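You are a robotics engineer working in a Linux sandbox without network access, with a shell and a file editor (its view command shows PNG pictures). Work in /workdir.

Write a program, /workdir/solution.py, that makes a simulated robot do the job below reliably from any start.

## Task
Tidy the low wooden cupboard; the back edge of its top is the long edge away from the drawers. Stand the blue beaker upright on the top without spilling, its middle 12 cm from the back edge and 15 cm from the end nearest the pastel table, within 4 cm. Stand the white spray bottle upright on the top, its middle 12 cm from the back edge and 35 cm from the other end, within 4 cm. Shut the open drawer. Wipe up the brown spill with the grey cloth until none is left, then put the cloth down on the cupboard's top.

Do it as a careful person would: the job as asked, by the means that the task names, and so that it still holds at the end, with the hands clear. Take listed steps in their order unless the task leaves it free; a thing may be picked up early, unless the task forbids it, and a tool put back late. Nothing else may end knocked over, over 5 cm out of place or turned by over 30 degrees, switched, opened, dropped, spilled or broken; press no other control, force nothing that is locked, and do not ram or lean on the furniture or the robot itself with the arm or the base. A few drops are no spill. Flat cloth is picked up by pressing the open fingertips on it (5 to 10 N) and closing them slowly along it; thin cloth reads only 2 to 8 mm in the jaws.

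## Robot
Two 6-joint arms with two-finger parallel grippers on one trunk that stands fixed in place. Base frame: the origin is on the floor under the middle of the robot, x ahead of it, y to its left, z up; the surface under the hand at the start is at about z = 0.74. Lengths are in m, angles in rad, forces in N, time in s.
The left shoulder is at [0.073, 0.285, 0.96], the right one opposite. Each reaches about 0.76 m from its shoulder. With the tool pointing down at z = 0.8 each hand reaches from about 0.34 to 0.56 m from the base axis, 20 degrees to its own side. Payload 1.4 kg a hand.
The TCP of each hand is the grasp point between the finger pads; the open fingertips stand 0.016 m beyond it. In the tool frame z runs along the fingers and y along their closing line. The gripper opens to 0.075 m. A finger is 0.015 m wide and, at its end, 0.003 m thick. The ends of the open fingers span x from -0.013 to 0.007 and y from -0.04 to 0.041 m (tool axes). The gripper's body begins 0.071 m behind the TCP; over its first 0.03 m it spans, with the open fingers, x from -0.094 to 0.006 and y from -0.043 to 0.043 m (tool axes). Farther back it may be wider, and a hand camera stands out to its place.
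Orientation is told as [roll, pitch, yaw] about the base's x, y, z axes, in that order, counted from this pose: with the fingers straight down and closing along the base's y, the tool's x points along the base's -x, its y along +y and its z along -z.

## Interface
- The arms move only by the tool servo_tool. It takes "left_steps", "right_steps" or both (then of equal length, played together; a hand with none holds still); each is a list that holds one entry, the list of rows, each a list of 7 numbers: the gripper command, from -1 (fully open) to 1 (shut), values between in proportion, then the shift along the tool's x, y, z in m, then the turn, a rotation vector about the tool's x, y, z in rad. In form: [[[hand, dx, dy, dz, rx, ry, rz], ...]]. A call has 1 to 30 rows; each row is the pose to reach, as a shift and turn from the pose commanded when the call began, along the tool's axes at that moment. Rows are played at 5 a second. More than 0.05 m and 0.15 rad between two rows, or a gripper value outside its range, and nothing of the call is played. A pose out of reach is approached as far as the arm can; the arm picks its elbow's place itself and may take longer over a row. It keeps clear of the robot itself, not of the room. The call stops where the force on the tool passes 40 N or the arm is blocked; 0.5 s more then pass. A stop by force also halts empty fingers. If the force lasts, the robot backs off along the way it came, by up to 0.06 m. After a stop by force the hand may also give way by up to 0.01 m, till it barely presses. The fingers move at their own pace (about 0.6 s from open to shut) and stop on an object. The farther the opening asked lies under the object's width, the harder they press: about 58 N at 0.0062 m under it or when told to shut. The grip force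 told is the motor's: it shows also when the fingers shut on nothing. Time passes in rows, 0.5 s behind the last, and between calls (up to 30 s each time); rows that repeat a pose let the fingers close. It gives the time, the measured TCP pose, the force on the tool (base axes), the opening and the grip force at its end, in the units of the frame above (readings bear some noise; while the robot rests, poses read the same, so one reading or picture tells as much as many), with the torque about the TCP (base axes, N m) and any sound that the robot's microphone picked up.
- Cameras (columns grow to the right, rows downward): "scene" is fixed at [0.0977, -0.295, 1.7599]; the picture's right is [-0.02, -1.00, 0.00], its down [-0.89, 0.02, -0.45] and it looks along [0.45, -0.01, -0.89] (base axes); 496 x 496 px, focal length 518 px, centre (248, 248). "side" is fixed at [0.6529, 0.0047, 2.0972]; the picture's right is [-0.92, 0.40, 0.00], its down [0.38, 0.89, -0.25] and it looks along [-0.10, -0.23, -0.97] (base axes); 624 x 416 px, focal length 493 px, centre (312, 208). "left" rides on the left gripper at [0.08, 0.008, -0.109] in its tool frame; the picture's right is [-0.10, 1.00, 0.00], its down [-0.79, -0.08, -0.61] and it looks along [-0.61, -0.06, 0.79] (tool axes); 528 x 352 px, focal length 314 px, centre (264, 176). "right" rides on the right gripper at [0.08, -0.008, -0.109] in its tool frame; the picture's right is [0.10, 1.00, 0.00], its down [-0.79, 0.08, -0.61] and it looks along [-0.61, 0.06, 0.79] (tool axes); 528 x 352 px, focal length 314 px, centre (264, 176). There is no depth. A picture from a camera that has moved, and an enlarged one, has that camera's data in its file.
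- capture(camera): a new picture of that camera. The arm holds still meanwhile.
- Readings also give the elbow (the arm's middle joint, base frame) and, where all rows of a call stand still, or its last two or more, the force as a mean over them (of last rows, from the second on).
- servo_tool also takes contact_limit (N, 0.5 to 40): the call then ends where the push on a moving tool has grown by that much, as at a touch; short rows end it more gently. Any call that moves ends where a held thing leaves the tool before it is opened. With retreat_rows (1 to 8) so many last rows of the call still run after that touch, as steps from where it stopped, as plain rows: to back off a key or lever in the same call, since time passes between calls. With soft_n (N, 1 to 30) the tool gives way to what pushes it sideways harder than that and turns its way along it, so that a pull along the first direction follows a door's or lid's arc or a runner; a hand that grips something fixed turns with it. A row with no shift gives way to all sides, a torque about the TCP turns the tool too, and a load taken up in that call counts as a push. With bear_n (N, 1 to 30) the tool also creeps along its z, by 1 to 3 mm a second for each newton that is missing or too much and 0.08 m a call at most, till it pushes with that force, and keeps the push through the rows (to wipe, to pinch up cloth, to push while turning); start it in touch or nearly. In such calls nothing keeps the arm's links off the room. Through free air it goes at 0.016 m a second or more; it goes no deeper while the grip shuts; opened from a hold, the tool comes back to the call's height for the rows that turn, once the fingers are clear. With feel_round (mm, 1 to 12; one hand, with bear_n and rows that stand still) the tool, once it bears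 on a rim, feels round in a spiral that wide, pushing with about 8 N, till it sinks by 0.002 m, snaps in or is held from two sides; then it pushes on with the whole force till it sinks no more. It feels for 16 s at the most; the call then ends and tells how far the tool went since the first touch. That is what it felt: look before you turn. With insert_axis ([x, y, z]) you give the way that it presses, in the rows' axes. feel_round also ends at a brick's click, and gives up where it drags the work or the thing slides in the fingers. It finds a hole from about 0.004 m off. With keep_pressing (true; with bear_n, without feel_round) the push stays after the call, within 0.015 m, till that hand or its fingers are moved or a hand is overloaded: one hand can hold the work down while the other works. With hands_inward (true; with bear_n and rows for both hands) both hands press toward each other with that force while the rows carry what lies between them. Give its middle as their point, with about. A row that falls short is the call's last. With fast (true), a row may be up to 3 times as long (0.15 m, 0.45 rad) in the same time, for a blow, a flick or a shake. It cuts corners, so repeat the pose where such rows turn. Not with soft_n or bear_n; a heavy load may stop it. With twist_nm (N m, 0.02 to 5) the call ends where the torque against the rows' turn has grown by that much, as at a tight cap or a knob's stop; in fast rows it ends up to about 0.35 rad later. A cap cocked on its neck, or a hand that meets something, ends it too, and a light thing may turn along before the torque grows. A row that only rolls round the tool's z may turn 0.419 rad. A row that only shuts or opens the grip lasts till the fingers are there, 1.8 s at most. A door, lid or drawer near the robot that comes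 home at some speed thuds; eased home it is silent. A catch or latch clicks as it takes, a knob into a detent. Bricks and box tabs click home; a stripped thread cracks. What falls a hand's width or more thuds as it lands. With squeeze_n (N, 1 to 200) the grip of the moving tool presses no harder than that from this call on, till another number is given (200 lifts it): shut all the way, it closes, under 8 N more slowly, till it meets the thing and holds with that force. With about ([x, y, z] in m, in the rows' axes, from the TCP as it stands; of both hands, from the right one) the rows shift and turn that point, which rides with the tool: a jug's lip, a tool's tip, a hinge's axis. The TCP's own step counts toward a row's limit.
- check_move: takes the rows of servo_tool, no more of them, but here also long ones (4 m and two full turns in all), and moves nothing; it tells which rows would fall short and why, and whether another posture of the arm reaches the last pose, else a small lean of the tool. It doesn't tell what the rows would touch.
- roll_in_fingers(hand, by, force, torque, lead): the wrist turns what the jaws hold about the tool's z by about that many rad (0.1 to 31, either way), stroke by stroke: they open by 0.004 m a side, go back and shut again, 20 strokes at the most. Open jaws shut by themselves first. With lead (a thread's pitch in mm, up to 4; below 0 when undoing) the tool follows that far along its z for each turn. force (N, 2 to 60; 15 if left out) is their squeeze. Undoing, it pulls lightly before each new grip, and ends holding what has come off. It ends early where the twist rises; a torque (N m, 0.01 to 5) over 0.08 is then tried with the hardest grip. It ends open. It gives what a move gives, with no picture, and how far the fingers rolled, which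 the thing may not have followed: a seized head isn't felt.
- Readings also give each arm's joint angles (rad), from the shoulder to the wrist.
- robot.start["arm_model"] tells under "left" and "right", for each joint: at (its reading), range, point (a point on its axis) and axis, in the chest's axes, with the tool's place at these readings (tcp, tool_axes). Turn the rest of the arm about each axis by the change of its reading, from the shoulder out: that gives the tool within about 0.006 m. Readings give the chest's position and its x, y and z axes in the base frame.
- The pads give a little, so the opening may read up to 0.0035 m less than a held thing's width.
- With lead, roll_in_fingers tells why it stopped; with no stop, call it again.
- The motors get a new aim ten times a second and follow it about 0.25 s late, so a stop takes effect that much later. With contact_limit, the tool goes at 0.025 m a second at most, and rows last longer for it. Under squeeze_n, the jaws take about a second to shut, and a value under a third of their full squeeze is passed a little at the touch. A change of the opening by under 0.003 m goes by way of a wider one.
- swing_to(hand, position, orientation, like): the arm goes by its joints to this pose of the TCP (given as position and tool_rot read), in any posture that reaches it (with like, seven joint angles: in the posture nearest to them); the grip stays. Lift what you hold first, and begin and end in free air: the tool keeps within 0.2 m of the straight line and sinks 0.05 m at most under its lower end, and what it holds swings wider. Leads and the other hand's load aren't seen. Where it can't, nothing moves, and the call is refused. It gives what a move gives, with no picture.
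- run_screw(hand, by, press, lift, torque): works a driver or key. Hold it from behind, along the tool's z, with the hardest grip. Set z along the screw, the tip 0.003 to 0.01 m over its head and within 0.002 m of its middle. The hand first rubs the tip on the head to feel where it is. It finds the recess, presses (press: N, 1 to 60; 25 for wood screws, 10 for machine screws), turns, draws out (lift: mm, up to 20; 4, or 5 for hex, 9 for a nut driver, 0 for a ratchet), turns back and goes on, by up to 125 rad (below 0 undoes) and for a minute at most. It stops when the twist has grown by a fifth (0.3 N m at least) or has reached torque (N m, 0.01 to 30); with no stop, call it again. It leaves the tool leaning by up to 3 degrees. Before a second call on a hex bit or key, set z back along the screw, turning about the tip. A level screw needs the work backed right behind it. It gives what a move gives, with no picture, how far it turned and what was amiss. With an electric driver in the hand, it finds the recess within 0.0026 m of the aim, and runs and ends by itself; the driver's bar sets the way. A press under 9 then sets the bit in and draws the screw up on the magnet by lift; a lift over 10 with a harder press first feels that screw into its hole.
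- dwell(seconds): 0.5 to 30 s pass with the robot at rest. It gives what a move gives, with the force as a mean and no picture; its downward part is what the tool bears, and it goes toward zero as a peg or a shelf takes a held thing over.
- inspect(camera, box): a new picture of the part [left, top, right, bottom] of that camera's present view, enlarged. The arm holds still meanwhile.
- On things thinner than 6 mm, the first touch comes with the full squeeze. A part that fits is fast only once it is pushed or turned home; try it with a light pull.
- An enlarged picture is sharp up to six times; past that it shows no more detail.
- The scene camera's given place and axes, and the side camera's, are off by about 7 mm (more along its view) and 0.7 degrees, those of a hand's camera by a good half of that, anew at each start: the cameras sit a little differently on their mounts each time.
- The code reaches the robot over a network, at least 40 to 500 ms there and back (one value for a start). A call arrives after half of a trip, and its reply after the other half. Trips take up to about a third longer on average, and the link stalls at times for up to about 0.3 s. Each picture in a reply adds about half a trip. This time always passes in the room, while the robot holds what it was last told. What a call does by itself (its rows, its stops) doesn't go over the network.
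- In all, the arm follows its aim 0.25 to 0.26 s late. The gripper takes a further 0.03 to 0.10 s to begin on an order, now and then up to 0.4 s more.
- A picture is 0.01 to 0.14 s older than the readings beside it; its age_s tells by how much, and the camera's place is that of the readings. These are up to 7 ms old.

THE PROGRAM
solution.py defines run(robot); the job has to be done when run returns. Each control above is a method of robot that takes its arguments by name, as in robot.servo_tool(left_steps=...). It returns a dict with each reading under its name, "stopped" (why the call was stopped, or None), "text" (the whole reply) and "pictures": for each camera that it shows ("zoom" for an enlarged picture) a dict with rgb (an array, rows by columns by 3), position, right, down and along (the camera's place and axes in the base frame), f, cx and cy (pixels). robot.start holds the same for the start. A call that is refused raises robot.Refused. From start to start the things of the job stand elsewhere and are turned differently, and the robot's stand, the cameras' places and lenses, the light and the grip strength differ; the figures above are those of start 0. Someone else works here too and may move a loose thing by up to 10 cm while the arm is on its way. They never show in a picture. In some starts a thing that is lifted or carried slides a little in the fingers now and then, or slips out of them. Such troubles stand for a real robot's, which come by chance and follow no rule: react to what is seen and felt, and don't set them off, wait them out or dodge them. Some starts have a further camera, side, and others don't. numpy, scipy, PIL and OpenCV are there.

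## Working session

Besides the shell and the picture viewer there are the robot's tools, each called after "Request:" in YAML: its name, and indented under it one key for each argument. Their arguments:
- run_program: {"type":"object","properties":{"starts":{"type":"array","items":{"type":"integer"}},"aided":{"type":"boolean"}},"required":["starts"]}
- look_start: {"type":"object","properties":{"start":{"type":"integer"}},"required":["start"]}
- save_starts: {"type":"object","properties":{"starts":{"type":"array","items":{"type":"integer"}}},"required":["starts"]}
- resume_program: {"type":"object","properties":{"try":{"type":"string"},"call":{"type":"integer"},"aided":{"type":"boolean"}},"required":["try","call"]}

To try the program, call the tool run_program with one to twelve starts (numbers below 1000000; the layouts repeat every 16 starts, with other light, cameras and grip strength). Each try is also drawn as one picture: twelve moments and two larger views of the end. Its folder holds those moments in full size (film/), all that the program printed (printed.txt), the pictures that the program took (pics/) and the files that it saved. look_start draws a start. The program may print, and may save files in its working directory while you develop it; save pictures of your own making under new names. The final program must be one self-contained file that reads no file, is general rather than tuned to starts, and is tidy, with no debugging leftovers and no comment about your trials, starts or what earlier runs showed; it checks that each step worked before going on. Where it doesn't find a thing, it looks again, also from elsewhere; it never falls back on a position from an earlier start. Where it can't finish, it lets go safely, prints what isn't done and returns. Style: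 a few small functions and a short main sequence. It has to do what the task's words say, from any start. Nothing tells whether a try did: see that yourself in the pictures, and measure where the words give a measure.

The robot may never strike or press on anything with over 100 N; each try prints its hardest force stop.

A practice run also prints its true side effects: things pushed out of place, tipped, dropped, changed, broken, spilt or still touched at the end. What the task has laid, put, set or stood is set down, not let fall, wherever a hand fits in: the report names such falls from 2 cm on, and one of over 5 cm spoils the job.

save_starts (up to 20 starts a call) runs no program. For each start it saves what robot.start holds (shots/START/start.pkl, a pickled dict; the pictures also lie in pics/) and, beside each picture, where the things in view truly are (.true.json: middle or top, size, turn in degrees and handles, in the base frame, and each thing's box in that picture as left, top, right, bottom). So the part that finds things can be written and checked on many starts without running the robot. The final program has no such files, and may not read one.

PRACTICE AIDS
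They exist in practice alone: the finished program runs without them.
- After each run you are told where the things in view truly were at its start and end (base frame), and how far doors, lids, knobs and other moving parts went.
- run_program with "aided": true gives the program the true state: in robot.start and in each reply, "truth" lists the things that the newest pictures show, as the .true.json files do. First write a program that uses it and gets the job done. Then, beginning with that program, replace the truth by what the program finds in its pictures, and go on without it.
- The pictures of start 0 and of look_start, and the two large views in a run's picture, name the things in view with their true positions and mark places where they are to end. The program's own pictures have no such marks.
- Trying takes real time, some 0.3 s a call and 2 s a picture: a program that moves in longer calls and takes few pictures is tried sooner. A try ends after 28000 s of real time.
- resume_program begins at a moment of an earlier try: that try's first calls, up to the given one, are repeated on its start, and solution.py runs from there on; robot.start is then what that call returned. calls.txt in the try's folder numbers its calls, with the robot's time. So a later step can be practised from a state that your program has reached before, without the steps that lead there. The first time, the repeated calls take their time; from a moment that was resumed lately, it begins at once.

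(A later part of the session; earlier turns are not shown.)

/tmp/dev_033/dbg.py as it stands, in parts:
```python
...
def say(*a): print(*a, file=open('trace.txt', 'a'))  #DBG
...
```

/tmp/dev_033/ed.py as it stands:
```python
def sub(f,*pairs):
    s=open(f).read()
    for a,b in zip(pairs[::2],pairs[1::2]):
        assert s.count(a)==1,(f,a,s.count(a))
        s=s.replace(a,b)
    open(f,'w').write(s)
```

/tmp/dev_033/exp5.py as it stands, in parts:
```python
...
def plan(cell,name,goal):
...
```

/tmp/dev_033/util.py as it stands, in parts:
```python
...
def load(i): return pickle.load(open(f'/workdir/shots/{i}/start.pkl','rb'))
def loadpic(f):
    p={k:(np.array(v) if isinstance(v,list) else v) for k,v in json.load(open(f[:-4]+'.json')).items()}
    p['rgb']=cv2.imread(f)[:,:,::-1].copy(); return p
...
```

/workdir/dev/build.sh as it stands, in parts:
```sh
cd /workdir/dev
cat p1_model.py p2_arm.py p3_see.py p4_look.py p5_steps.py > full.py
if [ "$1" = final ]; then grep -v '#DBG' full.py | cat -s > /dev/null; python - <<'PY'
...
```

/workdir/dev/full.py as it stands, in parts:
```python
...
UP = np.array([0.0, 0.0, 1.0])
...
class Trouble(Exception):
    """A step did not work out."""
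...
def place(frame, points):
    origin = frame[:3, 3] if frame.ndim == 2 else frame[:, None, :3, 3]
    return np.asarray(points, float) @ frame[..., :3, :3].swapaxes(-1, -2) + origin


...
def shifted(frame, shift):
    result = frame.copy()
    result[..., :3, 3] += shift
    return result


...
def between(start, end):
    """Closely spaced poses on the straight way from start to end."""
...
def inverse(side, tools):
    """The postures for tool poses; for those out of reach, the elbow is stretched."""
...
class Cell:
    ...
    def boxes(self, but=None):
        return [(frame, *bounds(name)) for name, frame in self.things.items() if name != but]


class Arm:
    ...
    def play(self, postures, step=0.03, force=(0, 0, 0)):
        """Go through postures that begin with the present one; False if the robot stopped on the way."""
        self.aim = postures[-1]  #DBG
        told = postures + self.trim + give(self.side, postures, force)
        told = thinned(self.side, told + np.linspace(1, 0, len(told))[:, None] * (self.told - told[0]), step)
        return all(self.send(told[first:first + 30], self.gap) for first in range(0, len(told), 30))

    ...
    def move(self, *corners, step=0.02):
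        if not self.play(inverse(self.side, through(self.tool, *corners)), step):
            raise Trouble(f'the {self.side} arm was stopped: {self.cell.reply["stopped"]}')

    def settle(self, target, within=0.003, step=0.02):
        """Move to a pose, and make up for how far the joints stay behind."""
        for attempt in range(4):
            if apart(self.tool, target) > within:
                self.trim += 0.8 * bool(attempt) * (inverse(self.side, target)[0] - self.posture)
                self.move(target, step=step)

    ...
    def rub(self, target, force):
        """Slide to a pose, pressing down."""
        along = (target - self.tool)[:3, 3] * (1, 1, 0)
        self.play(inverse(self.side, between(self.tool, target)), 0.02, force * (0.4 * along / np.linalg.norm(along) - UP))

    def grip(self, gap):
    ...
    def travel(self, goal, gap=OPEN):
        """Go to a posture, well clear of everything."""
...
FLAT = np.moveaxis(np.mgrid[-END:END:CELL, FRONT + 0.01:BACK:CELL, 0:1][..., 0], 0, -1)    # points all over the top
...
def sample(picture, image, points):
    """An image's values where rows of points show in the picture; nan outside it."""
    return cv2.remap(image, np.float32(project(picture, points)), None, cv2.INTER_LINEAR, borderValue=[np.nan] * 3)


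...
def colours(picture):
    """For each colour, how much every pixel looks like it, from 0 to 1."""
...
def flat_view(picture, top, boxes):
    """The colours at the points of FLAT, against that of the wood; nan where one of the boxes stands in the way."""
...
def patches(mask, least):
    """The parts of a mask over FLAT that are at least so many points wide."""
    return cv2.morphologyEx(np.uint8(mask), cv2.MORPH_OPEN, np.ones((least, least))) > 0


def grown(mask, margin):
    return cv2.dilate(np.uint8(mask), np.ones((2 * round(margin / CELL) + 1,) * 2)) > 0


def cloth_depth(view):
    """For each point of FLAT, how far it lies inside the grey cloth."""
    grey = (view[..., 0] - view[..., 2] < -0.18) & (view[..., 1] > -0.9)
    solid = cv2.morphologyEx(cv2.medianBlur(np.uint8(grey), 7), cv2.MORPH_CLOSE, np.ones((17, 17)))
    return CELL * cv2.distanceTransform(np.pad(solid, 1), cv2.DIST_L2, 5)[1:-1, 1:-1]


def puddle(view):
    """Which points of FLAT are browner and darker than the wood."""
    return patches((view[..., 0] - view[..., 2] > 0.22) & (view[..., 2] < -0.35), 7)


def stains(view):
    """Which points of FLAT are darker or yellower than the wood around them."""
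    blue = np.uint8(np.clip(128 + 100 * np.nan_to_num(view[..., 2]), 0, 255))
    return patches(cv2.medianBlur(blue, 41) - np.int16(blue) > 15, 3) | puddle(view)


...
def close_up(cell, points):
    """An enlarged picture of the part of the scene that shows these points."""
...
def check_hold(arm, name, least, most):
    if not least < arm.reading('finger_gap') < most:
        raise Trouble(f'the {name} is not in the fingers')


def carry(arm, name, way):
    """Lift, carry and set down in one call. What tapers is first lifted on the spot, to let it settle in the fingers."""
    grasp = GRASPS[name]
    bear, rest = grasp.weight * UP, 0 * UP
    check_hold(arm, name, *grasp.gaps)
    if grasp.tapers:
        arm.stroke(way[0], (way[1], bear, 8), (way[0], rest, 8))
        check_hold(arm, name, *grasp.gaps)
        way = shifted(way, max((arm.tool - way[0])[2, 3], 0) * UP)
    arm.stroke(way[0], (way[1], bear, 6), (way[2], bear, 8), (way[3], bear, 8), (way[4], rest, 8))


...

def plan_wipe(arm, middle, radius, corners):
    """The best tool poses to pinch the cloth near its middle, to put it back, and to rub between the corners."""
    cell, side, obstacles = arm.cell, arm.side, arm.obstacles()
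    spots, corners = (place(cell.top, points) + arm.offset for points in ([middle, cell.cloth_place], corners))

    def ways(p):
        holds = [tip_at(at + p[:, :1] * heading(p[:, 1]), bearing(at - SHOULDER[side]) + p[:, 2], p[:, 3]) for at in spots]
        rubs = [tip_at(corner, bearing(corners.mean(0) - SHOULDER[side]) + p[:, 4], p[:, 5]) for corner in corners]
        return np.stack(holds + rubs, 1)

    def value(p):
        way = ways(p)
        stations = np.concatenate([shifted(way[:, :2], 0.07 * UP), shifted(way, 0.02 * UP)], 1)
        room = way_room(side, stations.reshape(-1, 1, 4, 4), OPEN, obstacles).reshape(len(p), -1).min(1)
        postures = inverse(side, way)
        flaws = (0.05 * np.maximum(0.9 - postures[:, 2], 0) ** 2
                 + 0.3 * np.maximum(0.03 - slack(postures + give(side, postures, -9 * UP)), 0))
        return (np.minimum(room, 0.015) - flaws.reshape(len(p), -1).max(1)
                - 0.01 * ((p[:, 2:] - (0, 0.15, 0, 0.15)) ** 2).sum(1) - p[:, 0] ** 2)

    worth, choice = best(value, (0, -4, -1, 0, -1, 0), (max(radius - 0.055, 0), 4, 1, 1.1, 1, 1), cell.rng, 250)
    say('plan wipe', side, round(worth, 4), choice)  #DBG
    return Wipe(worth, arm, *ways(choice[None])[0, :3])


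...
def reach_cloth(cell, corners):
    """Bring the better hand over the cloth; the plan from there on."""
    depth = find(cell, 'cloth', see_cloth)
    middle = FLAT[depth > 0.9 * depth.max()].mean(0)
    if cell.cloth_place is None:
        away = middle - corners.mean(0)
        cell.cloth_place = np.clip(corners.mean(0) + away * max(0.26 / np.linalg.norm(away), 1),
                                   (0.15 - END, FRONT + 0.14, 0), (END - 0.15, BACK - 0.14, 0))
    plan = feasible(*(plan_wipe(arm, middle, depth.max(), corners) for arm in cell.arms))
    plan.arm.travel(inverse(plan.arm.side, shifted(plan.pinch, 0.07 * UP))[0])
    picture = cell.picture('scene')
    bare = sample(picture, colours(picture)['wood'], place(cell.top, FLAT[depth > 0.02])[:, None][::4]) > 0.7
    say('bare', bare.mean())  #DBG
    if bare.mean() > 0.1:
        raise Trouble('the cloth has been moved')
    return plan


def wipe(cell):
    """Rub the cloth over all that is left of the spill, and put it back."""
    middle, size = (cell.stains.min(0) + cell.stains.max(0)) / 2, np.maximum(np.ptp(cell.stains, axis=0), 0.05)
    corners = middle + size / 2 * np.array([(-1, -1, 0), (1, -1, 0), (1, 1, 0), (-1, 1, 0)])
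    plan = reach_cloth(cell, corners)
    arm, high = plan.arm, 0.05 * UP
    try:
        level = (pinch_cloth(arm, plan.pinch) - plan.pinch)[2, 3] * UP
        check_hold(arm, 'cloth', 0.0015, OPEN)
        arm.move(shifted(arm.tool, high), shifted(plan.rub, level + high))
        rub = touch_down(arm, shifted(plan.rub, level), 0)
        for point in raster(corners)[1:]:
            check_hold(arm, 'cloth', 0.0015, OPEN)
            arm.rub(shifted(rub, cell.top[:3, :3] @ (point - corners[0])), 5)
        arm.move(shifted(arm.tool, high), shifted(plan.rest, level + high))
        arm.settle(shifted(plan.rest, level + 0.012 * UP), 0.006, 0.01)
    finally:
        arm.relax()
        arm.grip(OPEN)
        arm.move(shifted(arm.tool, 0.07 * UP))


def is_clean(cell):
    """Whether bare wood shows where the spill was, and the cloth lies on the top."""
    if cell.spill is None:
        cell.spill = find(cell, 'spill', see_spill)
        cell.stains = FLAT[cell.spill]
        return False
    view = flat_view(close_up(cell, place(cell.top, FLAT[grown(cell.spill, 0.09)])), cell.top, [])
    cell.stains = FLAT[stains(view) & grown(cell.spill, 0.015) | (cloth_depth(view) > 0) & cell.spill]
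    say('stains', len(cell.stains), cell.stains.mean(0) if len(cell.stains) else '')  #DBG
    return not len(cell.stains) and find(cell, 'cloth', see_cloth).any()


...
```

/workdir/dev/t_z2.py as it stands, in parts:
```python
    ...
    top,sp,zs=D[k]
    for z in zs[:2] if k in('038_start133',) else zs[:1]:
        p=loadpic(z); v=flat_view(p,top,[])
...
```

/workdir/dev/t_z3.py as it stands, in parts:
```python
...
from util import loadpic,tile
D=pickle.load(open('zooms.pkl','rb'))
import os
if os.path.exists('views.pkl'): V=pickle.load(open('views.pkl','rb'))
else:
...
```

Request:
resume_program:
  try: "038_start135"
  call: 59

```text
start 135: the program ran to its end; ended at 206 s after 0 calls; force stops 0; side effects: cleaner is still touched; picture: runs/039_start135/film.png
truly, at the start (base frame, m): water beaker middle [0.764, 0.42, 0.805], turned -134.0 degrees; low cupboard top top [0.506, 0.435, 0.74], turned -45.0 degrees; cleaning spray middle [0.387, 0.731, 0.875], turned 9.0 degrees; top low cupboard drawer middle [0.371, 0.301, 0.355], slid to 0.1 (shut 0.0, open 0.365); dusting rag middle [0.243, 0.566, 0.743]; left low cupboard door middle [0.181, 0.425, 0.61], turned to 0.0 degrees (shut 0.0, open 108.0); sponge middle [0.592, 0.238, 0.756]; cleaning spray trigger middle [0.351, 0.726, 0.965], turned to -0.0 degrees (shut 0.0, open 20.0); right low cupboard door middle [0.496, 0.11, 0.61], turned to 0.0 degrees (shut 0.0, open 108.0)
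truly, at the end (base frame, m): water beaker middle [0.791, 0.294, 0.805], turned -152.0 degrees; low cupboard top top [0.506, 0.435, 0.74], turned -45.0 degrees; cleaning spray middle [0.387, 0.733, 0.875], turned 9.0 degrees; top low cupboard drawer middle [0.371, 0.301, 0.355], slid to 0.1 (shut 0.0, open 0.365); dusting rag middle [0.243, 0.566, 0.743]; cleaning spray trigger middle [0.351, 0.728, 0.965], turned to -0.0 degrees (shut 0.0, open 20.0)
truly, parts that move: top low cupboard drawer slides from 0 (shut) to 365 (open) mm: 100 at the start, 100 to 100 on the way, 100 at the end; left low cupboard door turns from 0 (shut) to 108 (open) degrees: 0 at the start, 0 to 0 on the way, 0 at the end; cleaning spray trigger turns from 0 (shut) to 20 (open) degrees: -0 at the start, -0 to -0 on the way, -0 at the end; right low cupboard door turns from 0 (shut) to 108 (open) degrees: 0 at the start, 0 to 0 on the way, 0 at the end
{'stopped': None, 'time': 205.5, 'left_position': [0.3908, 0.7333, 0.8958], 'left_tool_rot': [0.084, -1.52, 0.054], 'left_force': [-1.1, -0.2, 1.6], 'left_mean force': [-1.56, -2.12, 1.91], 'left_moment': [0.03, 0.14, -0.02], 'left_finger_gap': 0.0394, 'left_grip_force': 57.3, 'left_joint angles': [-1.182, 0.782, 0.0, 1.892, -1.005, 0.531, -0.089], 'left_elbow': [0.1379, 0.4916, 1.148], "left joints allow a turn about the tool's z of": [1.92, -2.094]}
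```

Request:
resume_program:
  try: "038_start135"
  call: 60

```text
start 135: the program ran to its end; ended at 210 s after 0 calls; force stops 0; side effects: cleaner is still touched; picture: runs/040_start135/film.png
truly, at the start (base frame, m): water beaker middle [0.764, 0.42, 0.805], turned -134.0 degrees; low cupboard top top [0.506, 0.435, 0.74], turned -45.0 degrees; cleaning spray middle [0.387, 0.731, 0.875], turned 9.0 degrees; top low cupboard drawer middle [0.371, 0.301, 0.355], slid to 0.1 (shut 0.0, open 0.365); dusting rag middle [0.243, 0.566, 0.743]; left low cupboard door middle [0.181, 0.425, 0.61], turned to 0.0 degrees (shut 0.0, open 108.0); sponge middle [0.592, 0.238, 0.756]; cleaning spray trigger middle [0.351, 0.726, 0.965], turned to -0.0 degrees (shut 0.0, open 20.0); right low cupboard door middle [0.496, 0.11, 0.61], turned to 0.0 degrees (shut 0.0, open 108.0)
truly, at the end (base frame, m): water beaker middle [0.791, 0.294, 0.805], turned -152.0 degrees; low cupboard top top [0.506, 0.435, 0.74], turned -45.0 degrees; cleaning spray middle [0.386, 0.74, 0.875], turned 12.0 degrees; top low cupboard drawer middle [0.371, 0.301, 0.355], slid to 0.1 (shut 0.0, open 0.365); dusting rag middle [0.243, 0.566, 0.743]; cleaning spray trigger middle [0.35, 0.733, 0.965], turned to -0.0 degrees (shut 0.0, open 20.0)
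truly, parts that move: top low cupboard drawer slides from 0 (shut) to 365 (open) mm: 100 at the start, 100 to 100 on the way, 100 at the end; left low cupboard door turns from 0 (shut) to 108 (open) degrees: 0 at the start, 0 to 0 on the way, 0 at the end; cleaning spray trigger turns from 0 (shut) to 20 (open) degrees: -0 at the start, -0 to -0 on the way, -0 at the end; right low cupboard door turns from 0 (shut) to 108 (open) degrees: 0 at the start, 0 to 0 on the way, 0 at the end
{'stopped': None, 'time': 209.4, 'left_position': [0.3995, 0.7436, 0.9659], 'left_tool_rot': [2.013, -1.426, -1.873], 'left_force': [-1.8, -1.9, 14.4], 'left_moment': [-0.71, 0.44, 0.04], 'left_finger_gap': 0.0311, 'left_grip_force': 56.4, 'left_joint angles': [-1.176, 0.705, 0.0, 1.85, -1.107, 0.532, -0.026], 'left_elbow': [0.1326, 0.4771, 1.1627], "left joints allow a turn about the tool's z of": [1.92, -2.094]}
```

```bash
cd /workdir/dev; export OMP_NUM_THREADS=1; cat t_bg.py; python t_bg.py 032; python t_bg.py 033; python t_bg.py 035;  python t_bg.py 036
```

```text
import glob,re,sys
rows=[]
for f in sorted(sum((glob.glob(f'/workdir/runs/{p}*/trace.txt') for p in sys.argv[1:]),[])):
    L=open(f).read().split('\n'); plan=None
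    for i,l in enumerate(L):
        if l.startswith('plan bottle') and '-1.' not in l.split()[3]: plan=l
        if re.match(r'    [lr] 16 t',l) and plan and float(re.search(r'gap ([\d.]+)',l)[1])<0.07 and float(re.search(r'gap ([\d.]+)',l)[1])>0.02:
            g=lambda s:float(re.search(r'gap (-?[\d.]+)',s)[1])*1000
            e=lambda s:re.search(r'err \[(.*?)\]',s)[1].replace('.','').split()
            t=int(re.search(r'turn (\d+)',plan)[1]); off=(t+90)%180-90
            p=[float(x) for x in re.search(r'\[(.*?)\]',plan)[1].split()]
            el=re.search(r'elbow \[(.*?)\]',plan)[1].split()[2]
            n=L[i+1]
            rows.append((abs(off),f"{f.split('/')[3]:13} turn {t:3d} off {off:3d} h {p[5]:.3f} d {p[4]:.3f} tilt {p[3]:.2f} elbow {el:5} gaps {g(L[i-1]):.1f} {g(l):.1f} {g(n) if 'gap' in n else -1:.1f} trial {e(l)} end {e(n) if 'gap' in n else ''} {'LEFT' if 'left the tool' in n else ''}"))
for r in sorted(rows): print(r[1].replace("'",''))
032_start17   turn   0 off   0 h 0.135 d 0.014 tilt 1.54 elbow 1.97  gaps 45.9 45.9 45.9 trial [1, 0, 2] end [-4, 1, -6] 
032_start21   turn 360 off   0 h 0.135 d 0.014 tilt 1.55 elbow 1.75  gaps 45.7 45.7 45.7 trial [-1, 1, 3] end [1, 5, 4] 
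032_start23   turn 180 off   0 h 0.158 d 0.020 tilt 1.54 elbow 1.89  gaps 36.8 36.8 36.8 trial [1, -3, 2] end [-2, -5, -4] 
032_start31   turn 180 off   0 h 0.155 d 0.020 tilt 1.50 elbow 1.35  gaps 37.8 37.8 37.8 trial [-1, -1, 1] end [2, -4, 5] 
032_start6    turn 180 off   0 h 0.157 d 0.020 tilt 1.52 elbow 1.28  gaps 34.7 34.7 34.7 trial [-0, -1, 2] end [5, -5, 8] 
032_start28   turn   9 off   9 h 0.141 d 0.020 tilt 1.61 elbow 0.81  gaps 43.4 43.4 43.4 trial [-0, -1, 3] end [-1, 1, -1] 
032_start29   turn 347 off -13 h 0.141 d 0.020 tilt 1.58 elbow 0.79  gaps 43.8 43.9 42.3 trial [-0, 2, 2] end [2, -1, 0] 
032_start24   turn 340 off -20 h 0.155 d 0.019 tilt 1.67 elbow 0.74  gaps 39.7 39.7 40.2 trial [1, 1, 3] end [1, 3, -0] 
032_start19   turn  23 off  23 h 0.158 d 0.018 tilt 1.68 elbow 0.69  gaps 43.1 43.0 42.9 trial [-0, -0, 1] end [8, 0, -2] 
032_start36   turn 327 off -33 h 0.152 d 0.020 tilt 1.58 elbow 1.69  gaps 45.3 43.3 42.9 trial [1, 1, 2] end [2, 2, 0] 
032_start30   turn 326 off -34 h 0.152 d 0.020 tilt 1.57 elbow 0.78  gaps 47.8 46.0 43.4 trial [-1, 2, 3] end [1, 1, 2] 
032_start26   turn  71 off  71 h 0.162 d 0.016 tilt 1.67 elbow 0.82  gaps 46.5 31.2 31.2 trial [3, -1, 22] end [-0, 3, 6] 
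033_start39   turn 180 off   0 h 0.158 d 0.019 tilt 1.51 elbow 1.88  gaps 41.0 41.0 41.0 trial [0, -3, 2] end [-3, -5, -5] 
033_start81   turn   0 off   0 h 0.135 d 0.013 tilt 1.53 elbow 2.02  gaps 46.5 46.5 46.5 trial [-3, 0, -0] end [-2, 2, -6] 
033_start50   turn 181 off   1 h 0.140 d 0.020 tilt 1.61 elbow 1.13  gaps 45.3 45.3 45.3 trial [1, -0, 3] end [1, -0, -0] 
033_start70   turn 179 off  -1 h 0.147 d 0.020 tilt 1.48 elbow 1.21  gaps 44.2 44.2 44.2 trial [1, 3, -4] end [4, 0, 3] 
033_start47   turn 178 off  -2 h 0.135 d 0.020 tilt 1.45 elbow 1.34  gaps 47.0 47.0 46.0 trial [-0, -1, 1] end [5, -5, 6] 
033_start67   turn   2 off   2 h 0.141 d 0.017 tilt 1.62 elbow 1.17  gaps 48.2 48.2 48.2 trial [-0, 0, -2] end [1, 1, -3] 
033_start41   turn 353 off  -7 h 0.135 d 0.020 tilt 1.57 elbow 1.78  gaps 45.4 45.4 45.4 trial [-4, 0, 0] end [-3, 2, -4] 
033_start60   turn   7 off   7 h 0.135 d 0.020 tilt 1.57 elbow 0.85  gaps 50.1 49.4 49.5 trial [0, 1, 2] end [1, 2, -1] 
033_start93   turn 349 off -11 h 0.140 d 0.020 tilt 1.57 elbow 0.76  gaps 49.0 48.2 48.1 trial [-1, 1, 2] end [2, -3, -2] 
033_start56   turn 343 off -17 h 0.152 d 0.020 tilt 1.66 elbow 0.76  gaps 42.1 41.4 41.5 trial [0, 0, 1] end [0, 1, -0] 
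033_start67   turn  21 off  21 h 0.155 d 0.020 tilt 1.67 elbow 0.7   gaps 47.0 41.0 0.1 trial [-0, -0, 4] end [30, 7, 143] LEFT
033_start112  turn  29 off  29 h 0.155 d 0.020 tilt 1.65 elbow 0.72  gaps 38.5 38.6 37.2 trial [1, 2, 3] end [2, -0, 4] 
033_start52   turn 327 off -33 h 0.152 d 0.020 tilt 1.58 elbow 1.68  gaps 44.8 42.9 42.8 trial [1, 2, 2] end [1, 2, -0] 
035_start1    turn 360 off   0 h 0.135 d 0.014 tilt 1.55 elbow 2.    gaps 43.4 43.4 43.4 trial [-0, -2, -0] end [-4, 0, -5] 
035_start2    turn 181 off   1 h 0.141 d 0.018 tilt 1.62 elbow 1.1   gaps 43.7 43.7 43.7 trial [1, -1, -0] end [0, 1, -1] 
035_start10   turn 178 off  -2 h 0.135 d 0.020 tilt 1.60 elbow 0.87  gaps 43.3 43.3 43.3 trial [2, -5, 2] end [0, -3, 5] 
035_start47   turn 178 off  -2 h 0.135 d 0.019 tilt 1.45 elbow 1.35  gaps 48.1 48.1 48.1 trial [-1, 2, -1] end [1, -1, 2] 
035_start10   turn 157 off -23 h 0.135 d 0.020 tilt 1.59 elbow 0.73  gaps 49.9 49.7 0.0 trial [-0, -3, 3] end [78, 21, 142] LEFT
035_start0    turn  29 off  29 h 0.155 d 0.020 tilt 1.65 elbow 0.73  gaps 38.3 38.3 38.4 trial [1, 3, 2] end [2, 1, 3] 
035_start52   turn 327 off -33 h 0.152 d 0.020 tilt 1.58 elbow 1.69  gaps 46.0 43.8 43.3 trial [1, 1, 2] end [2, 1, -1] 
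036_start2    turn 181 off   1 h 0.141 d 0.020 tilt 1.62 elbow 1.08  gaps 44.6 44.6 44.6 trial [1, -1, -0] end [-1, -0, -1] 
036_start8    turn 340 off -20 h 0.155 d 0.019 tilt 1.67 elbow 0.74  gaps 40.1 40.1 39.8 trial [1, 0, -2] end [-3, 2, -4] 
036_start0    turn  28 off  28 h 0.156 d 0.020 tilt 1.66 elbow 0.76  gaps 42.7 42.7 42.6 trial [3, 3, 0] end [2, -0, 2] 
036_start10   turn  70 off  70 h 0.162 d 0.016 tilt 1.68 elbow 0.87  gaps 50.2 29.8 29.6 trial [4, -1, 24] end [1, 0, 6] 
```

```bash
cd /workdir/dev; export OMP_NUM_THREADS=1; python - <<'E'
from ed import sub
sub('p2_arm.py','''        """Slide to a pose, pressing down."""
        along = (target - self.tool)[:3, 3] * (1, 1, 0)
        self.play(inverse(self.side, between(self.tool, target)), 0.02, force * (0.4 * along / np.linalg.norm(along) - UP))
''','''        """Slide to a pose, pressing down, and make up for how far friction holds the hand back."""
        for attempt in range(2):
            missing = (target - self.tool)[:3, 3] * (1, 1, 0)
            if np.linalg.norm(missing) > 0.008:
                way = between(self.tool, shifted(target, attempt * missing))
                self.play(inverse(self.side, way), 0.02, force * (0.4 * missing / np.linalg.norm(missing) - UP))
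''')
sub('p3_see.py','''def stains(view):
    """Which points of FLAT are darker or yellower than the wood around them."""
    blue = np.uint8(np.clip(128 + 100 * np.nan_to_num(view[..., 2]), 0, 255))
    return patches(cv2.medianBlur(blue, 41) - np.int16(blue) > 15, 3) | puddle(view)
''','''def stands_out(image, by):
    """Which points of FLAT exceed those close around them by so much; a soft shadow does not."""
    levels = np.uint8(np.clip(128 + 20 * np.nan_to_num(image) / by, 0, 255))
    return patches(np.int16(levels) - cv2.medianBlur(levels, 21) >= 20, 3) & np.isfinite(image)


def stains(view):
    """Which points of FLAT are a little browner or much darker than the wood around them."""
    return stands_out(view[..., 0] - view[..., 2], 0.045) | stands_out(-view[..., 2], 0.3) | puddle(view)
''')
sub('p5_steps.py','''        check_hold(arm, name, *grasp.gaps)
        way = shifted(way, max((arm.tool - way[0])[2, 3], 0) * UP)
''','''        check_hold(arm, name, *grasp.gaps)
        slide = max((arm.tool - way[0])[2, 3], 0)
        if slide > 0.05:
            raise Trouble(f'the {name} has slid through the fingers')
        way = shifted(way, slide * UP)
        arm.settle(way[0], 0.015) if False else None
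'''.replace('''        arm.settle(way[0], 0.015) if False else None
''','''        arm.move(way[0])
'''),
'''    middle, size = (cell.stains.min(0) + cell.stains.max(0)) / 2, np.maximum(np.ptp(cell.stains, axis=0), 0.05)
    corners = middle + size / 2 * np.array([(-1, -1, 0), (1, -1, 0), (1, 1, 0), (-1, 1, 0)])
''','''    middle, half = (cell.stains.min(0) + cell.stains.max(0)) / 2, np.maximum(np.ptp(cell.stains, axis=0) / 2 + 0.015, 0.03)
    corners = middle + half * np.array([(-1, -1, 0), (1, -1, 0), (1, 1, 0), (-1, 1, 0)])
''',
'''    plan.arm.travel(inverse(plan.arm.side, shifted(plan.pinch, 0.07 * UP))[0])
    picture = cell.picture('scene')
    bare = sample(picture, colours(picture)['wood'], place(cell.top, FLAT[depth > 0.02])[:, None][::4]) > 0.7
    say('bare', bare.mean())  #DBG
    if bare.mean() > 0.1:
''','''    before = wood_at(cell, FLAT[depth > 0.02])
    plan.arm.travel(inverse(plan.arm.side, shifted(plan.pinch, 0.07 * UP))[0])
    bared = wood_at(cell, FLAT[depth > 0.02]) - before > 0.7
    say('bare', bared.mean())  #DBG
    if bared.mean() > 0.1:
''',
'''def plan_wipe(arm,''','''def wood_at(cell, points):
    """How much these points of the top look like bare wood now."""
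    picture = cell.picture('scene')
    return sample(picture, colours(picture)['wood'], place(cell.top, points[::4, None]))


def plan_wipe(arm,''',
'''    view = flat_view(close_up(cell, place(cell.top, FLAT[grown(cell.spill, 0.09)])), cell.top, [])
    cell.stains = FLAT[stains(view) & grown(cell.spill, 0.015) | (cloth_depth(view) > 0) & cell.spill]
''','''    view = flat_view(close_up(cell, place(cell.top, FLAT[grown(cell.spill, 0.09)])), cell.top, cell.boxes())
    cell.stains = FLAT[stains(view) & grown(cell.spill, 0.03) | (cloth_depth(view) > 0) & cell.spill]
''')
E
bash build.sh; grep -n -A14 "^def carry" p5_steps.py; cat > t_z4.py <<'E'
import sys,pickle,glob,numpy as np
exec(open('full.py').read()); exec(open('dbg.py').read())
from util import loadpic
V=pickle.load(open('views.pkl','rb'))
print(' '.join(f"{k[1:].replace('start','')}:{(stains(np.float32(v))&grown(sp,0.03)).sum()}" for k,(v,sp) in V.items()))
D=pickle.load(open('zooms.pkl','rb'))
for k in ('038_start133','038_start138','038_start139','038_start143','036_start0','036_start2','035_start47'):
    top,sp,zs=D[k]; allp=sorted(glob.glob(f'/workdir/runs/{k}/pics/*scene.png'))
    out=[]
    for z in zs[:-1] if len(zs)<6 else zs[:5]:
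        nxt=[p for p in allp if p>z][:3]
        a,b=loadpic(nxt[1]),loadpic(nxt[2])
        d=cloth_depth(flat_view(a,top,[])); P=place(top,FLAT[d>0.02][::4,None])
        w=[sample(p,colours(p)['wood'],P) for p in (a,b)]
        out.append(f'{(w[1]>0.7).mean():.3f}->{(w[1]-w[0]>0.7).mean():.3f}')
    print(k,out)
E
python t_z4.py
```

```text
116:def carry(arm, name, way):
117-    """Lift, carry and set down in one call. What tapers is first lifted on the spot, to let it settle in the fingers."""
118-    grasp = GRASPS[name]
119-    bear, rest = grasp.weight * UP, 0 * UP
120-    check_hold(arm, name, *grasp.gaps)
121-    if grasp.tapers:
122-        arm.stroke(way[0], (way[1], bear, 8), (way[0], rest, 8))
123-        check_hold(arm, name, *grasp.gaps)
124-        slide = max((arm.tool - way[0])[2, 3], 0)
125-        if slide > 0.05:
126-            raise Trouble(f'the {name} has slid through the fingers')
127-        way = shifted(way, slide * UP)
128-        arm.move(way[0])
129-    arm.stroke(way[0], (way[1], bear, 6), (way[2], bear, 8), (way[3], bear, 8), (way[4], rest, 8))
130-
31_10_0:0 31_11_0:0 31_14_0:0 31_2_0:0 31_4_0:0 31_6_0:0 31_7_0:0 31_9_0:0 32_17_0:0 32_19_0:0 32_21_0:0 32_23_0:0 32_24_0:0 32_26_0:0 32_28_0:0 32_29_0:0 32_30_0:0 32_31_0:0 32_36_0:0 32_6_0:0 33_112_0:0 33_39_0:0 33_41_0:0 33_47_0:0 33_50_0:0 33_52_0:0 33_56_0:0 33_60_0:0 33_67_0:0 33_70_0:0 33_81_0:0 33_93_0:0 35_0_0:743 35_0_5:952 35_1_0:862 35_1_1:0 35_10_0:67 35_10_1:0 35_2_0:839 35_2_5:710 35_47_0:364 35_47_1:0 35_52_0:242 35_52_1:0 36_0_0:63 36_0_1:0 36_10_0:52 36_10_1:0 36_2_0:127 36_2_1:0 36_8_0:155 36_8_1:0 37_0_0:1437 37_0_1:1161 37_0_2:1009 37_0_3:788 37_0_4:0 37_6_0:2278 37_6_1:665 37_6_2:298 37_6_3:0 37_6_4:0 38_128_0:0 38_130_0:0 38_131_0:0 38_132_0:27 38_133_0:241 38_133_1:0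 38_134_0:0 38_135_0:0 38_137_0:0 38_138_0:0 38_138_1:0 38_139_0:0 38_139_1:0 38_142_0:27 38_143_0:25 38_143_1:25
038_start133 ['0.000->0.000']
038_start138 ['0.000->0.000', '0.000->0.000', '0.000->0.000', '0.000->0.000', '0.000->0.000']
038_start139 ['0.000->0.000', '0.000->0.000', '0.000->0.000', '0.000->0.000', '0.000->0.000']
038_start143 ['0.079->0.013', '0.078->0.001', '0.094->0.012', '0.060->0.000', '0.079->0.000']
036_start0 ['0.000->0.000']
036_start2 ['0.000->0.000']
035_start47 ['0.000->0.000']
```

Request:
run_program:
  starts: [135,138,143,144,148,149,150,153,155,158]

```text
start 135: the program ran to its end; ended at 353 s after 148 calls; force stops 0; side effects: none; picture: runs/041_start135/film.png
truly, at the start (base frame, m): water beaker middle [0.764, 0.42, 0.805], turned -134.0 degrees; low cupboard top top [0.506, 0.435, 0.74], turned -45.0 degrees; cleaning spray middle [0.387, 0.731, 0.875], turned 9.0 degrees; top low cupboard drawer middle [0.371, 0.301, 0.355], slid to 0.1 (shut 0.0, open 0.365); dusting rag middle [0.243, 0.566, 0.743]; left low cupboard door middle [0.181, 0.425, 0.61], turned to 0.0 degrees (shut 0.0, open 108.0); sponge middle [0.592, 0.238, 0.756]; cleaning spray trigger middle [0.351, 0.726, 0.965], turned to -0.0 degrees (shut 0.0, open 20.0); right low cupboard door middle [0.496, 0.11, 0.61], turned to 0.0 degrees (shut 0.0, open 108.0)
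truly, at the end (base frame, m): water beaker middle [0.793, 0.29, 0.805], turned -153.0 degrees; low cupboard top top [0.506, 0.435, 0.74], turned -45.0 degrees; cleaning spray middle [0.505, 0.573, 0.875], turned 33.0 degrees; top low cupboard drawer middle [0.442, 0.371, 0.355], slid to -0.0 (shut 0.0, open 0.365); dusting rag middle [0.26, 0.545, 0.752]
truly, parts that move: top low cupboard drawer slides from 0 (shut) to 365 (open) mm: 100 at the start, -0 to 100 on the way, -0 at the end; left low cupboard door turns from 0 (shut) to 108 (open) degrees: 0 at the start, 0 to 0 on the way, 0 at the end; cleaning spray trigger turns from 0 (shut) to 20 (open) degrees: -0 at the start, -0 to -0 on the way, -0 at the end; right low cupboard door turns from 0 (shut) to 108 (open) degrees: 0 at the start, 0 to 0 on the way, 0 at the end
Done: stand the beaker at its place
Done: stand the bottle at its place
Done: shut the drawer
Done: wipe up the spill and put the cloth down

start 138: the program ran to its end; ended at 364 s after 145 calls; force stops 0; side effects: none; picture: runs/041_start138/film.png
truly, at the start (base frame, m): water beaker middle [0.632, -0.565, 0.805], turned -62.0 degrees; low cupboard top top [0.506, -0.435, 0.74], turned -135.0 degrees; cleaning spray middle [0.772, -0.385, 0.875], turned 63.0 degrees; top low cupboard drawer middle [0.371, -0.3, 0.355], slid to 0.1 (shut 0.0, open 0.365); dusting rag middle [0.637, -0.172, 0.743]; sponge middle [0.366, -0.51, 0.756]; right low cupboard door middle [0.181, -0.425, 0.61], turned to 0.0 degrees (shut 0.0, open 108.0); left low cupboard door middle [0.496, -0.11, 0.61], turned to 0.0 degrees (shut 0.0, open 108.0); spare rice jar middle [-0.065, -0.843, 0.807], turned -135.0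 degrees
truly, at the end (base frame, m): water beaker middle [0.379, -0.72, 0.805], turned -88.0 degrees; low cupboard top top [0.506, -0.435, 0.74], turned -135.0 degrees; cleaning spray middle [0.635, -0.45, 0.875], turned 82.0 degrees; top low cupboard drawer middle [0.442, -0.371, 0.355], slid to -0.0 (shut 0.0, open 0.365); dusting rag middle [0.584, -0.19, 0.751]
truly, parts that move: top low cupboard drawer slides from 0 (shut) to 365 (open) mm: 100 at the start, -0 to 100 on the way, -0 at the end; right low cupboard door turns from 0 (shut) to 108 (open) degrees: 0 at the start, 0 to 0 on the way, 0 at the end; left low cupboard door turns from 0 (shut) to 108 (open) degrees: 0 at the start, 0 to 0 on the way, 0 at the end; cleaning spray trigger turns from 0 (shut) to 20 (open) degrees: -0 at the start, -0 to -0 on the way, -0 at the end
Done: stand the beaker at its place
Done: stand the bottle at its place
Done: shut the drawer
Done: wipe up the spill and put the cloth down

start 143: the program ran to its end; ended at 417 s after 145 calls; force stops 0; side effects: none; picture: runs/041_start143/film.png
truly, at the start (base frame, m): water beaker middle [0.245, -0.687, 0.805], turned 91.0 degrees; low cupboard top top [0.3, -0.515, 0.74], turned 180.0 degrees; cleaning spray middle [0.571, -0.639, 0.875], turned 17.0 degrees; top low cupboard drawer middle [0.3, -0.325, 0.355], slid to 0.1 (shut 0.0, open 0.365); dusting rag middle [0.578, -0.423, 0.743]; sponge middle [0.1, -0.525, 0.756]
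truly, at the end (base frame, m): water beaker middle [0.011, -0.62, 0.805], turned 61.0 degrees; low cupboard top top [0.3, -0.515, 0.74], turned 180.0 degrees; cleaning spray middle [0.409, -0.615, 0.875], turned -44.0 degrees; top low cupboard drawer middle [0.3, -0.425, 0.355], slid to -0.0 (shut 0.0, open 0.365); dusting rag middle [0.565, -0.443, 0.754]
truly, parts that move: top low cupboard drawer slides from 0 (shut) to 365 (open) mm: 100 at the start, -0 to 100 on the way, -0 at the end; cleaning spray trigger turns from 0 (shut) to 20 (open) degrees: -0 at the start, -0 to -0 on the way, -0 at the end; right low cupboard door turns from 0 (shut) to 108 (open) degrees: 0 at the start, 0 to 0 on the way, 0 at the end; left low cupboard door turns from 0 (shut) to 108 (open) degrees: 0 at the start, 0 to 0 on the way, 0 at the end; bottom low cupboard drawer slides from 0 (shut) to 365 (open) mm: 0 at the start, 0 to 0 on the way, 0 at the end
Done: stand the beaker at its place
Done: stand the bottle at its place
Done: shut the drawer
Done: wipe up the spill and put the cloth down

start 144: the program ran to its end; ended at 361 s after 139 calls; force stops 0; side effects: none; picture: runs/041_start144/film.png
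truly, at the start (base frame, m): water beaker middle [0.464, -0.585, 0.805], turned 99.0 degrees; low cupboard top top [0.506, -0.364, 0.74], turned -135.0 degrees; cleaning spray middle [0.787, -0.206, 0.875], turned 121.0 degrees; top low cupboard drawer middle [0.371, -0.23, 0.355], slid to 0.1 (shut 0.0, open 0.365); dusting rag middle [0.637, -0.102, 0.743]; sponge middle [0.385, -0.421, 0.756]; lid middle [-0.065, -0.772, 0.877], turned -135.0 degrees; spare rice jar middle [-0.065, -0.772, 0.807], turned -135.0 degrees; right low cupboard door middle [0.181, -0.355, 0.61], turned to 0.0 degrees (shut 0.0, open 108.0)
truly, at the end (base frame, m): water beaker middle [0.36, -0.641, 0.805], turned 91.0 degrees; low cupboard top top [0.506, -0.364, 0.74], turned -135.0 degrees; cleaning spray middle [0.638, -0.353, 0.875], turned -162.0 degrees; top low cupboard drawer middle [0.442, -0.3, 0.355], slid to -0.0 (shut 0.0, open 0.365); dusting rag middle [0.587, -0.145, 0.753]
truly, parts that move: top low cupboard drawer slides from 0 (shut) to 365 (open) mm: 100 at the start, -0 to 100 on the way, -0 at the end; right low cupboard door turns from 0 (shut) to 108 (open) degrees: 0 at the start, 0 to 0 on the way, 0 at the end; cleaning spray trigger turns from 0 (shut) to 20 (open) degrees: -0 at the start, -0 to -0 on the way, -0 at the end; left low cupboard door turns from 0 (shut) to 108 (open) degrees: 0 at the start, 0 to 0 on the way, 0 at the end
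Done: stand the beaker at its place
Done: stand the bottle at its place
Done: shut the drawer
Done: wipe up the spill and put the cloth down

start 148: the program ran to its end; ended at 384 s after 149 calls; force stops 0; side effects: none; picture: runs/041_start148/film.png
truly, at the start (base frame, m): water beaker middle [0.174, -0.652, 0.805], turned 43.0 degrees; low cupboard top top [0.3, -0.515, 0.74], turned -180.0 degrees; cleaning spray middle [0.544, -0.632, 0.875], turned -139.0 degrees; top low cupboard drawer middle [0.3, -0.325, 0.355], slid to 0.1 (shut 0.0, open 0.365); dusting rag middle [0.578, -0.422, 0.743]; sponge middle [0.017, -0.47, 0.756]
truly, at the end (base frame, m): water beaker middle [0.007, -0.614, 0.805], turned 11.0 degrees; low cupboard top top [0.3, -0.515, 0.74], turned -180.0 degrees; cleaning spray middle [0.398, -0.613, 0.875], turned -145.0 degrees; top low cupboard drawer middle [0.3, -0.425, 0.355], slid to -0.0 (shut 0.0, open 0.365); dusting rag middle [0.578, -0.406, 0.749]
truly, parts that move: top low cupboard drawer slides from 0 (shut) to 365 (open) mm: 100 at the start, -0 to 100 on the way, -0 at the end; cleaning spray trigger turns from 0 (shut) to 20 (open) degrees: -0 at the start, -0 to -0 on the way, -0 at the end; right low cupboard door turns from 0 (shut) to 108 (open) degrees: 0 at the start, 0 to 0 on the way, 0 at the end; left low cupboard door turns from 0 (shut) to 108 (open) degrees: 0 at the start, 0 to 0 on the way, 0 at the end
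Done: stand the beaker at its place
Done: stand the bottle at its place
Done: shut the drawer
Done: wipe up the spill and put the cloth down

start 149: the program ran to its end; ended at 497 s after 187 calls; force stops 0; side effects: none; picture: runs/041_start149/film.png
truly, at the start (base frame, m): water beaker middle [0.194, -0.591, 0.805], turned -82.0 degrees; low cupboard top top [0.3, -0.515, 0.74], turned -180.0 degrees; cleaning spray middle [0.514, -0.697, 0.875], turned 163.0 degrees; top low cupboard drawer middle [0.3, -0.325, 0.355], slid to 0.1 (shut 0.0, open 0.365); dusting rag middle [0.578, -0.422, 0.743]; sponge middle [0.005, -0.47, 0.756]; cleaning spray trigger middle [0.549, -0.708, 0.965], turned to -0.0 degrees (shut 0.0, open 20.0)
truly, at the end (base frame, m): water beaker middle [-0.012, -0.615, 0.805], turned -131.0 degrees; low cupboard top top [0.3, -0.515, 0.74], turned -180.0 degrees; cleaning spray middle [0.404, -0.619, 0.875], turned -177.0 degrees; top low cupboard drawer middle [0.3, -0.425, 0.355], slid to -0.0 (shut 0.0, open 0.365); dusting rag middle [0.598, -0.43, 0.761]; sponge middle [0.005, -0.47, 0.756]
truly, parts that move: top low cupboard drawer slides from 0 (shut) to 365 (open) mm: 100 at the start, -0 to 100 on the way, -0 at the end; cleaning spray trigger turns from 0 (shut) to 20 (open) degrees: -0 at the start, -0 to -0 on the way, -0 at the end; right low cupboard door turns from 0 (shut) to 108 (open) degrees: 0 at the start, 0 to 0 on the way, 0 at the end; left low cupboard door turns from 0 (shut) to 108 (open) degrees: 0 at the start, 0 to 0 on the way, 0 at the end; bottom low cupboard drawer slides from 0 (shut) to 365 (open) mm: 0 at the start, 0 to 0 on the way, 0 at the end
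Done: stand the beaker at its place
Done: stand the bottle at its place
Done: shut the drawer
Done: wipe up the spill and put the cloth down

start 150: the program ran to its end; ended at 544 s after 214 calls; force stops 0; side effects: none; picture: runs/041_start150/film.png
truly, at the start (base frame, m): water beaker middle [0.251, -0.696, 0.805], turned -136.0 degrees; low cupboard top top [0.3, -0.515, 0.74], turned 180.0 degrees; cleaning spray middle [0.589, -0.638, 0.875], turned 19.0 degrees; top low cupboard drawer middle [0.3, -0.325, 0.355], slid to 0.1 (shut 0.0, open 0.365); dusting rag middle [0.578, -0.423, 0.743]; sponge middle [0.185, -0.47, 0.756]
truly, at the end (base frame, m): water beaker middle [0.017, -0.619, 0.805], turned -165.0 degrees; low cupboard top top [0.3, -0.515, 0.74], turned 180.0 degrees; cleaning spray middle [0.408, -0.628, 0.875], turned -53.0 degrees; top low cupboard drawer middle [0.3, -0.425, 0.355], slid to -0.0 (shut 0.0, open 0.365); dusting rag middle [0.555, -0.433, 0.753]; sponge middle [0.185, -0.47, 0.756]
truly, parts that move: top low cupboard drawer slides from 0 (shut) to 365 (open) mm: 100 at the start, -0 to 100 on the way, -0 at the end; cleaning spray trigger turns from 0 (shut) to 20 (open) degrees: -0 at the start, -0 to -0 on the way, -0 at the end; right low cupboard door turns from 0 (shut) to 108 (open) degrees: 0 at the start, 0 to 0 on the way, 0 at the end; left low cupboard door turns from 0 (shut) to 108 (open) degrees: 0 at the start, 0 to 0 on the way, 0 at the end; bottom low cupboard drawer slides from 0 (shut) to 365 (open) mm: 0 at the start, 0 to 0 on the way, 0 at the end
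Done: stand the beaker at its place
Done: stand the bottle at its place
Done: shut the drawer
Done: wipe up the spill and put the cloth down

start 153: the program ran to its end; ended at 396 s after 144 calls; force stops 0; side effects: none; picture: runs/041_start153/film.png
truly, at the start (base frame, m): water beaker middle [0.699, 0.416, 0.805], turned -33.0 degrees; low cupboard top top [0.506, 0.435, 0.74], turned -45.0 degrees; cleaning spray middle [0.312, 0.791, 0.875], turned -60.0 degrees; top low cupboard drawer middle [0.371, 0.301, 0.355], slid to 0.1 (shut 0.0, open 0.365); dusting rag middle [0.243, 0.566, 0.743]; left low cupboard door middle [0.181, 0.425, 0.61], turned to 0.0 degrees (shut 0.0, open 108.0); sponge middle [0.583, 0.294, 0.756]; right low cupboard door middle [0.496, 0.11, 0.61], turned to 0.0 degrees (shut 0.0, open 108.0)
truly, at the end (base frame, m): water beaker middle [0.792, 0.291, 0.805], turned -54.0 degrees; low cupboard top top [0.506, 0.435, 0.74], turned -45.0 degrees; cleaning spray middle [0.503, 0.59, 0.875], turned -114.0 degrees; top low cupboard drawer middle [0.442, 0.371, 0.355], slid to 0.0001 (shut 0.0, open 0.365); dusting rag middle [0.293, 0.561, 0.755]
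truly, parts that move: top low cupboard drawer slides from 0 (shut) to 365 (open) mm: 100 at the start, 0.1 to 100 on the way, 0.1 at the end; left low cupboard door turns from 0 (shut) to 108 (open) degrees: 0 at the start, 0 to 0 on the way, 0 at the end; right low cupboard door turns from 0 (shut) to 108 (open) degrees: 0 at the start, 0 to 0 on the way, 0 at the end; cleaning spray trigger turns from 0 (shut) to 20 (open) degrees: -0 at the start, -0 to -0 on the way, -0 at the end
Done: stand the beaker at its place
Done: stand the bottle at its place
Done: shut the drawer
Done: wipe up the spill and put the cloth down

start 155: the program ran to its end; ended at 336 s after 135 calls; force stops 0; side effects: none; picture: runs/041_start155/film.png
truly, at the start (base frame, m): water beaker middle [0.419, -0.567, 0.805], turned 52.0 degrees; low cupboard top top [0.506, -0.435, 0.74], turned -135.0 degrees; cleaning spray middle [0.772, -0.265, 0.875], turned -132.0 degrees; top low cupboard drawer middle [0.371, -0.3, 0.355], slid to 0.1 (shut 0.0, open 0.365); dusting rag middle [0.637, -0.172, 0.743]; sponge middle [0.273, -0.604, 0.756]; right low cupboard door middle [0.181, -0.425, 0.61], turned to 0.0 degrees (shut 0.0, open 108.0); spare rice jar middle [-0.065, -0.843, 0.807], turned -135.0 degrees; left low cupboard door middle [0.496, -0.11, 0.61], turned to 0.0 degrees (shut 0.0, open 108.0)
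truly, at the end (base frame, m): water beaker middle [0.367, -0.721, 0.805], turned 39.0 degrees; low cupboard top top [0.506, -0.435, 0.74], turned -135.0 degrees; cleaning spray middle [0.645, -0.426, 0.875], turned 175.0 degrees; top low cupboard drawer middle [0.442, -0.371, 0.355], slid to 0.0002 (shut 0.0, open 0.365); dusting rag middle [0.616, -0.174, 0.75]
truly, parts that move: top low cupboard drawer slides from 0 (shut) to 365 (open) mm: 100 at the start, 0.2 to 100 on the way, 0.2 at the end; right low cupboard door turns from 0 (shut) to 108 (open) degrees: 0 at the start, 0 to 0 on the way, 0 at the end; left low cupboard door turns from 0 (shut) to 108 (open) degrees: 0 at the start, 0 to 0 on the way, 0 at the end; cleaning spray trigger turns from 0 (shut) to 20 (open) degrees: -0 at the start, -0 to -0 on the way, -0 at the end
Done: stand the beaker at its place
Done: stand the bottle at its place
Done: shut the drawer
Done: wipe up the spill and put the cloth down

start 158: the program ran to its end; ended at 339 s after 141 calls; force stops 0; side effects: none; picture: runs/041_start158/film.png
truly, at the start (base frame, m): water beaker middle [0.157, -0.627, 0.805], turned 105.0 degrees; low cupboard top top [0.3, -0.515, 0.74], turned -180.0 degrees; cleaning spray middle [0.698, -0.602, 0.875], turned -131.0 degrees; top low cupboard drawer middle [0.3, -0.325, 0.355], slid to 0.1 (shut 0.0, open 0.365); dusting rag middle [0.578, -0.422, 0.743]; sponge middle [0.055, -0.47, 0.756]
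truly, at the end (base frame, m): water beaker middle [-0.002, -0.605, 0.805], turned 63.0 degrees; low cupboard top top [0.3, -0.515, 0.74], turned -180.0 degrees; cleaning spray middle [0.407, -0.62, 0.875], turned -148.0 degrees; top low cupboard drawer middle [0.3, -0.424, 0.355], slid to 0.0008 (shut 0.0, open 0.365); dusting rag middle [0.575, -0.424, 0.753]; cleaning spray trigger middle [0.438, -0.601, 0.965], turned to -0.0 degrees (shut 0.0, open 20.0); sponge middle [0.055, -0.47, 0.756]
truly, parts that move: top low cupboard drawer slides from 0 (shut) to 365 (open) mm: 100 at the start, 0.8 to 100 on the way, 0.8 at the end; right low cupboard door turns from 0 (shut) to 108 (open) degrees: 0 at the start, 0 to 0 on the way, 0 at the end; cleaning spray trigger turns from 0 (shut) to 20 (open) degrees: -0 at the start, -0 to -0 on the way, -0 at the end; left low cupboard door turns from 0 (shut) to 108 (open) degrees: 0 at the start, 0 to 0 on the way, 0 at the end; bottom low cupboard drawer slides from 0 (shut) to 365 (open) mm: 0 at the start, 0 to 0 on the way, 0 at the end
Done: stand the beaker at its place
Done: stand the bottle at its place
Done: shut the drawer
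Done: wipe up the spill and put the cloth down
```

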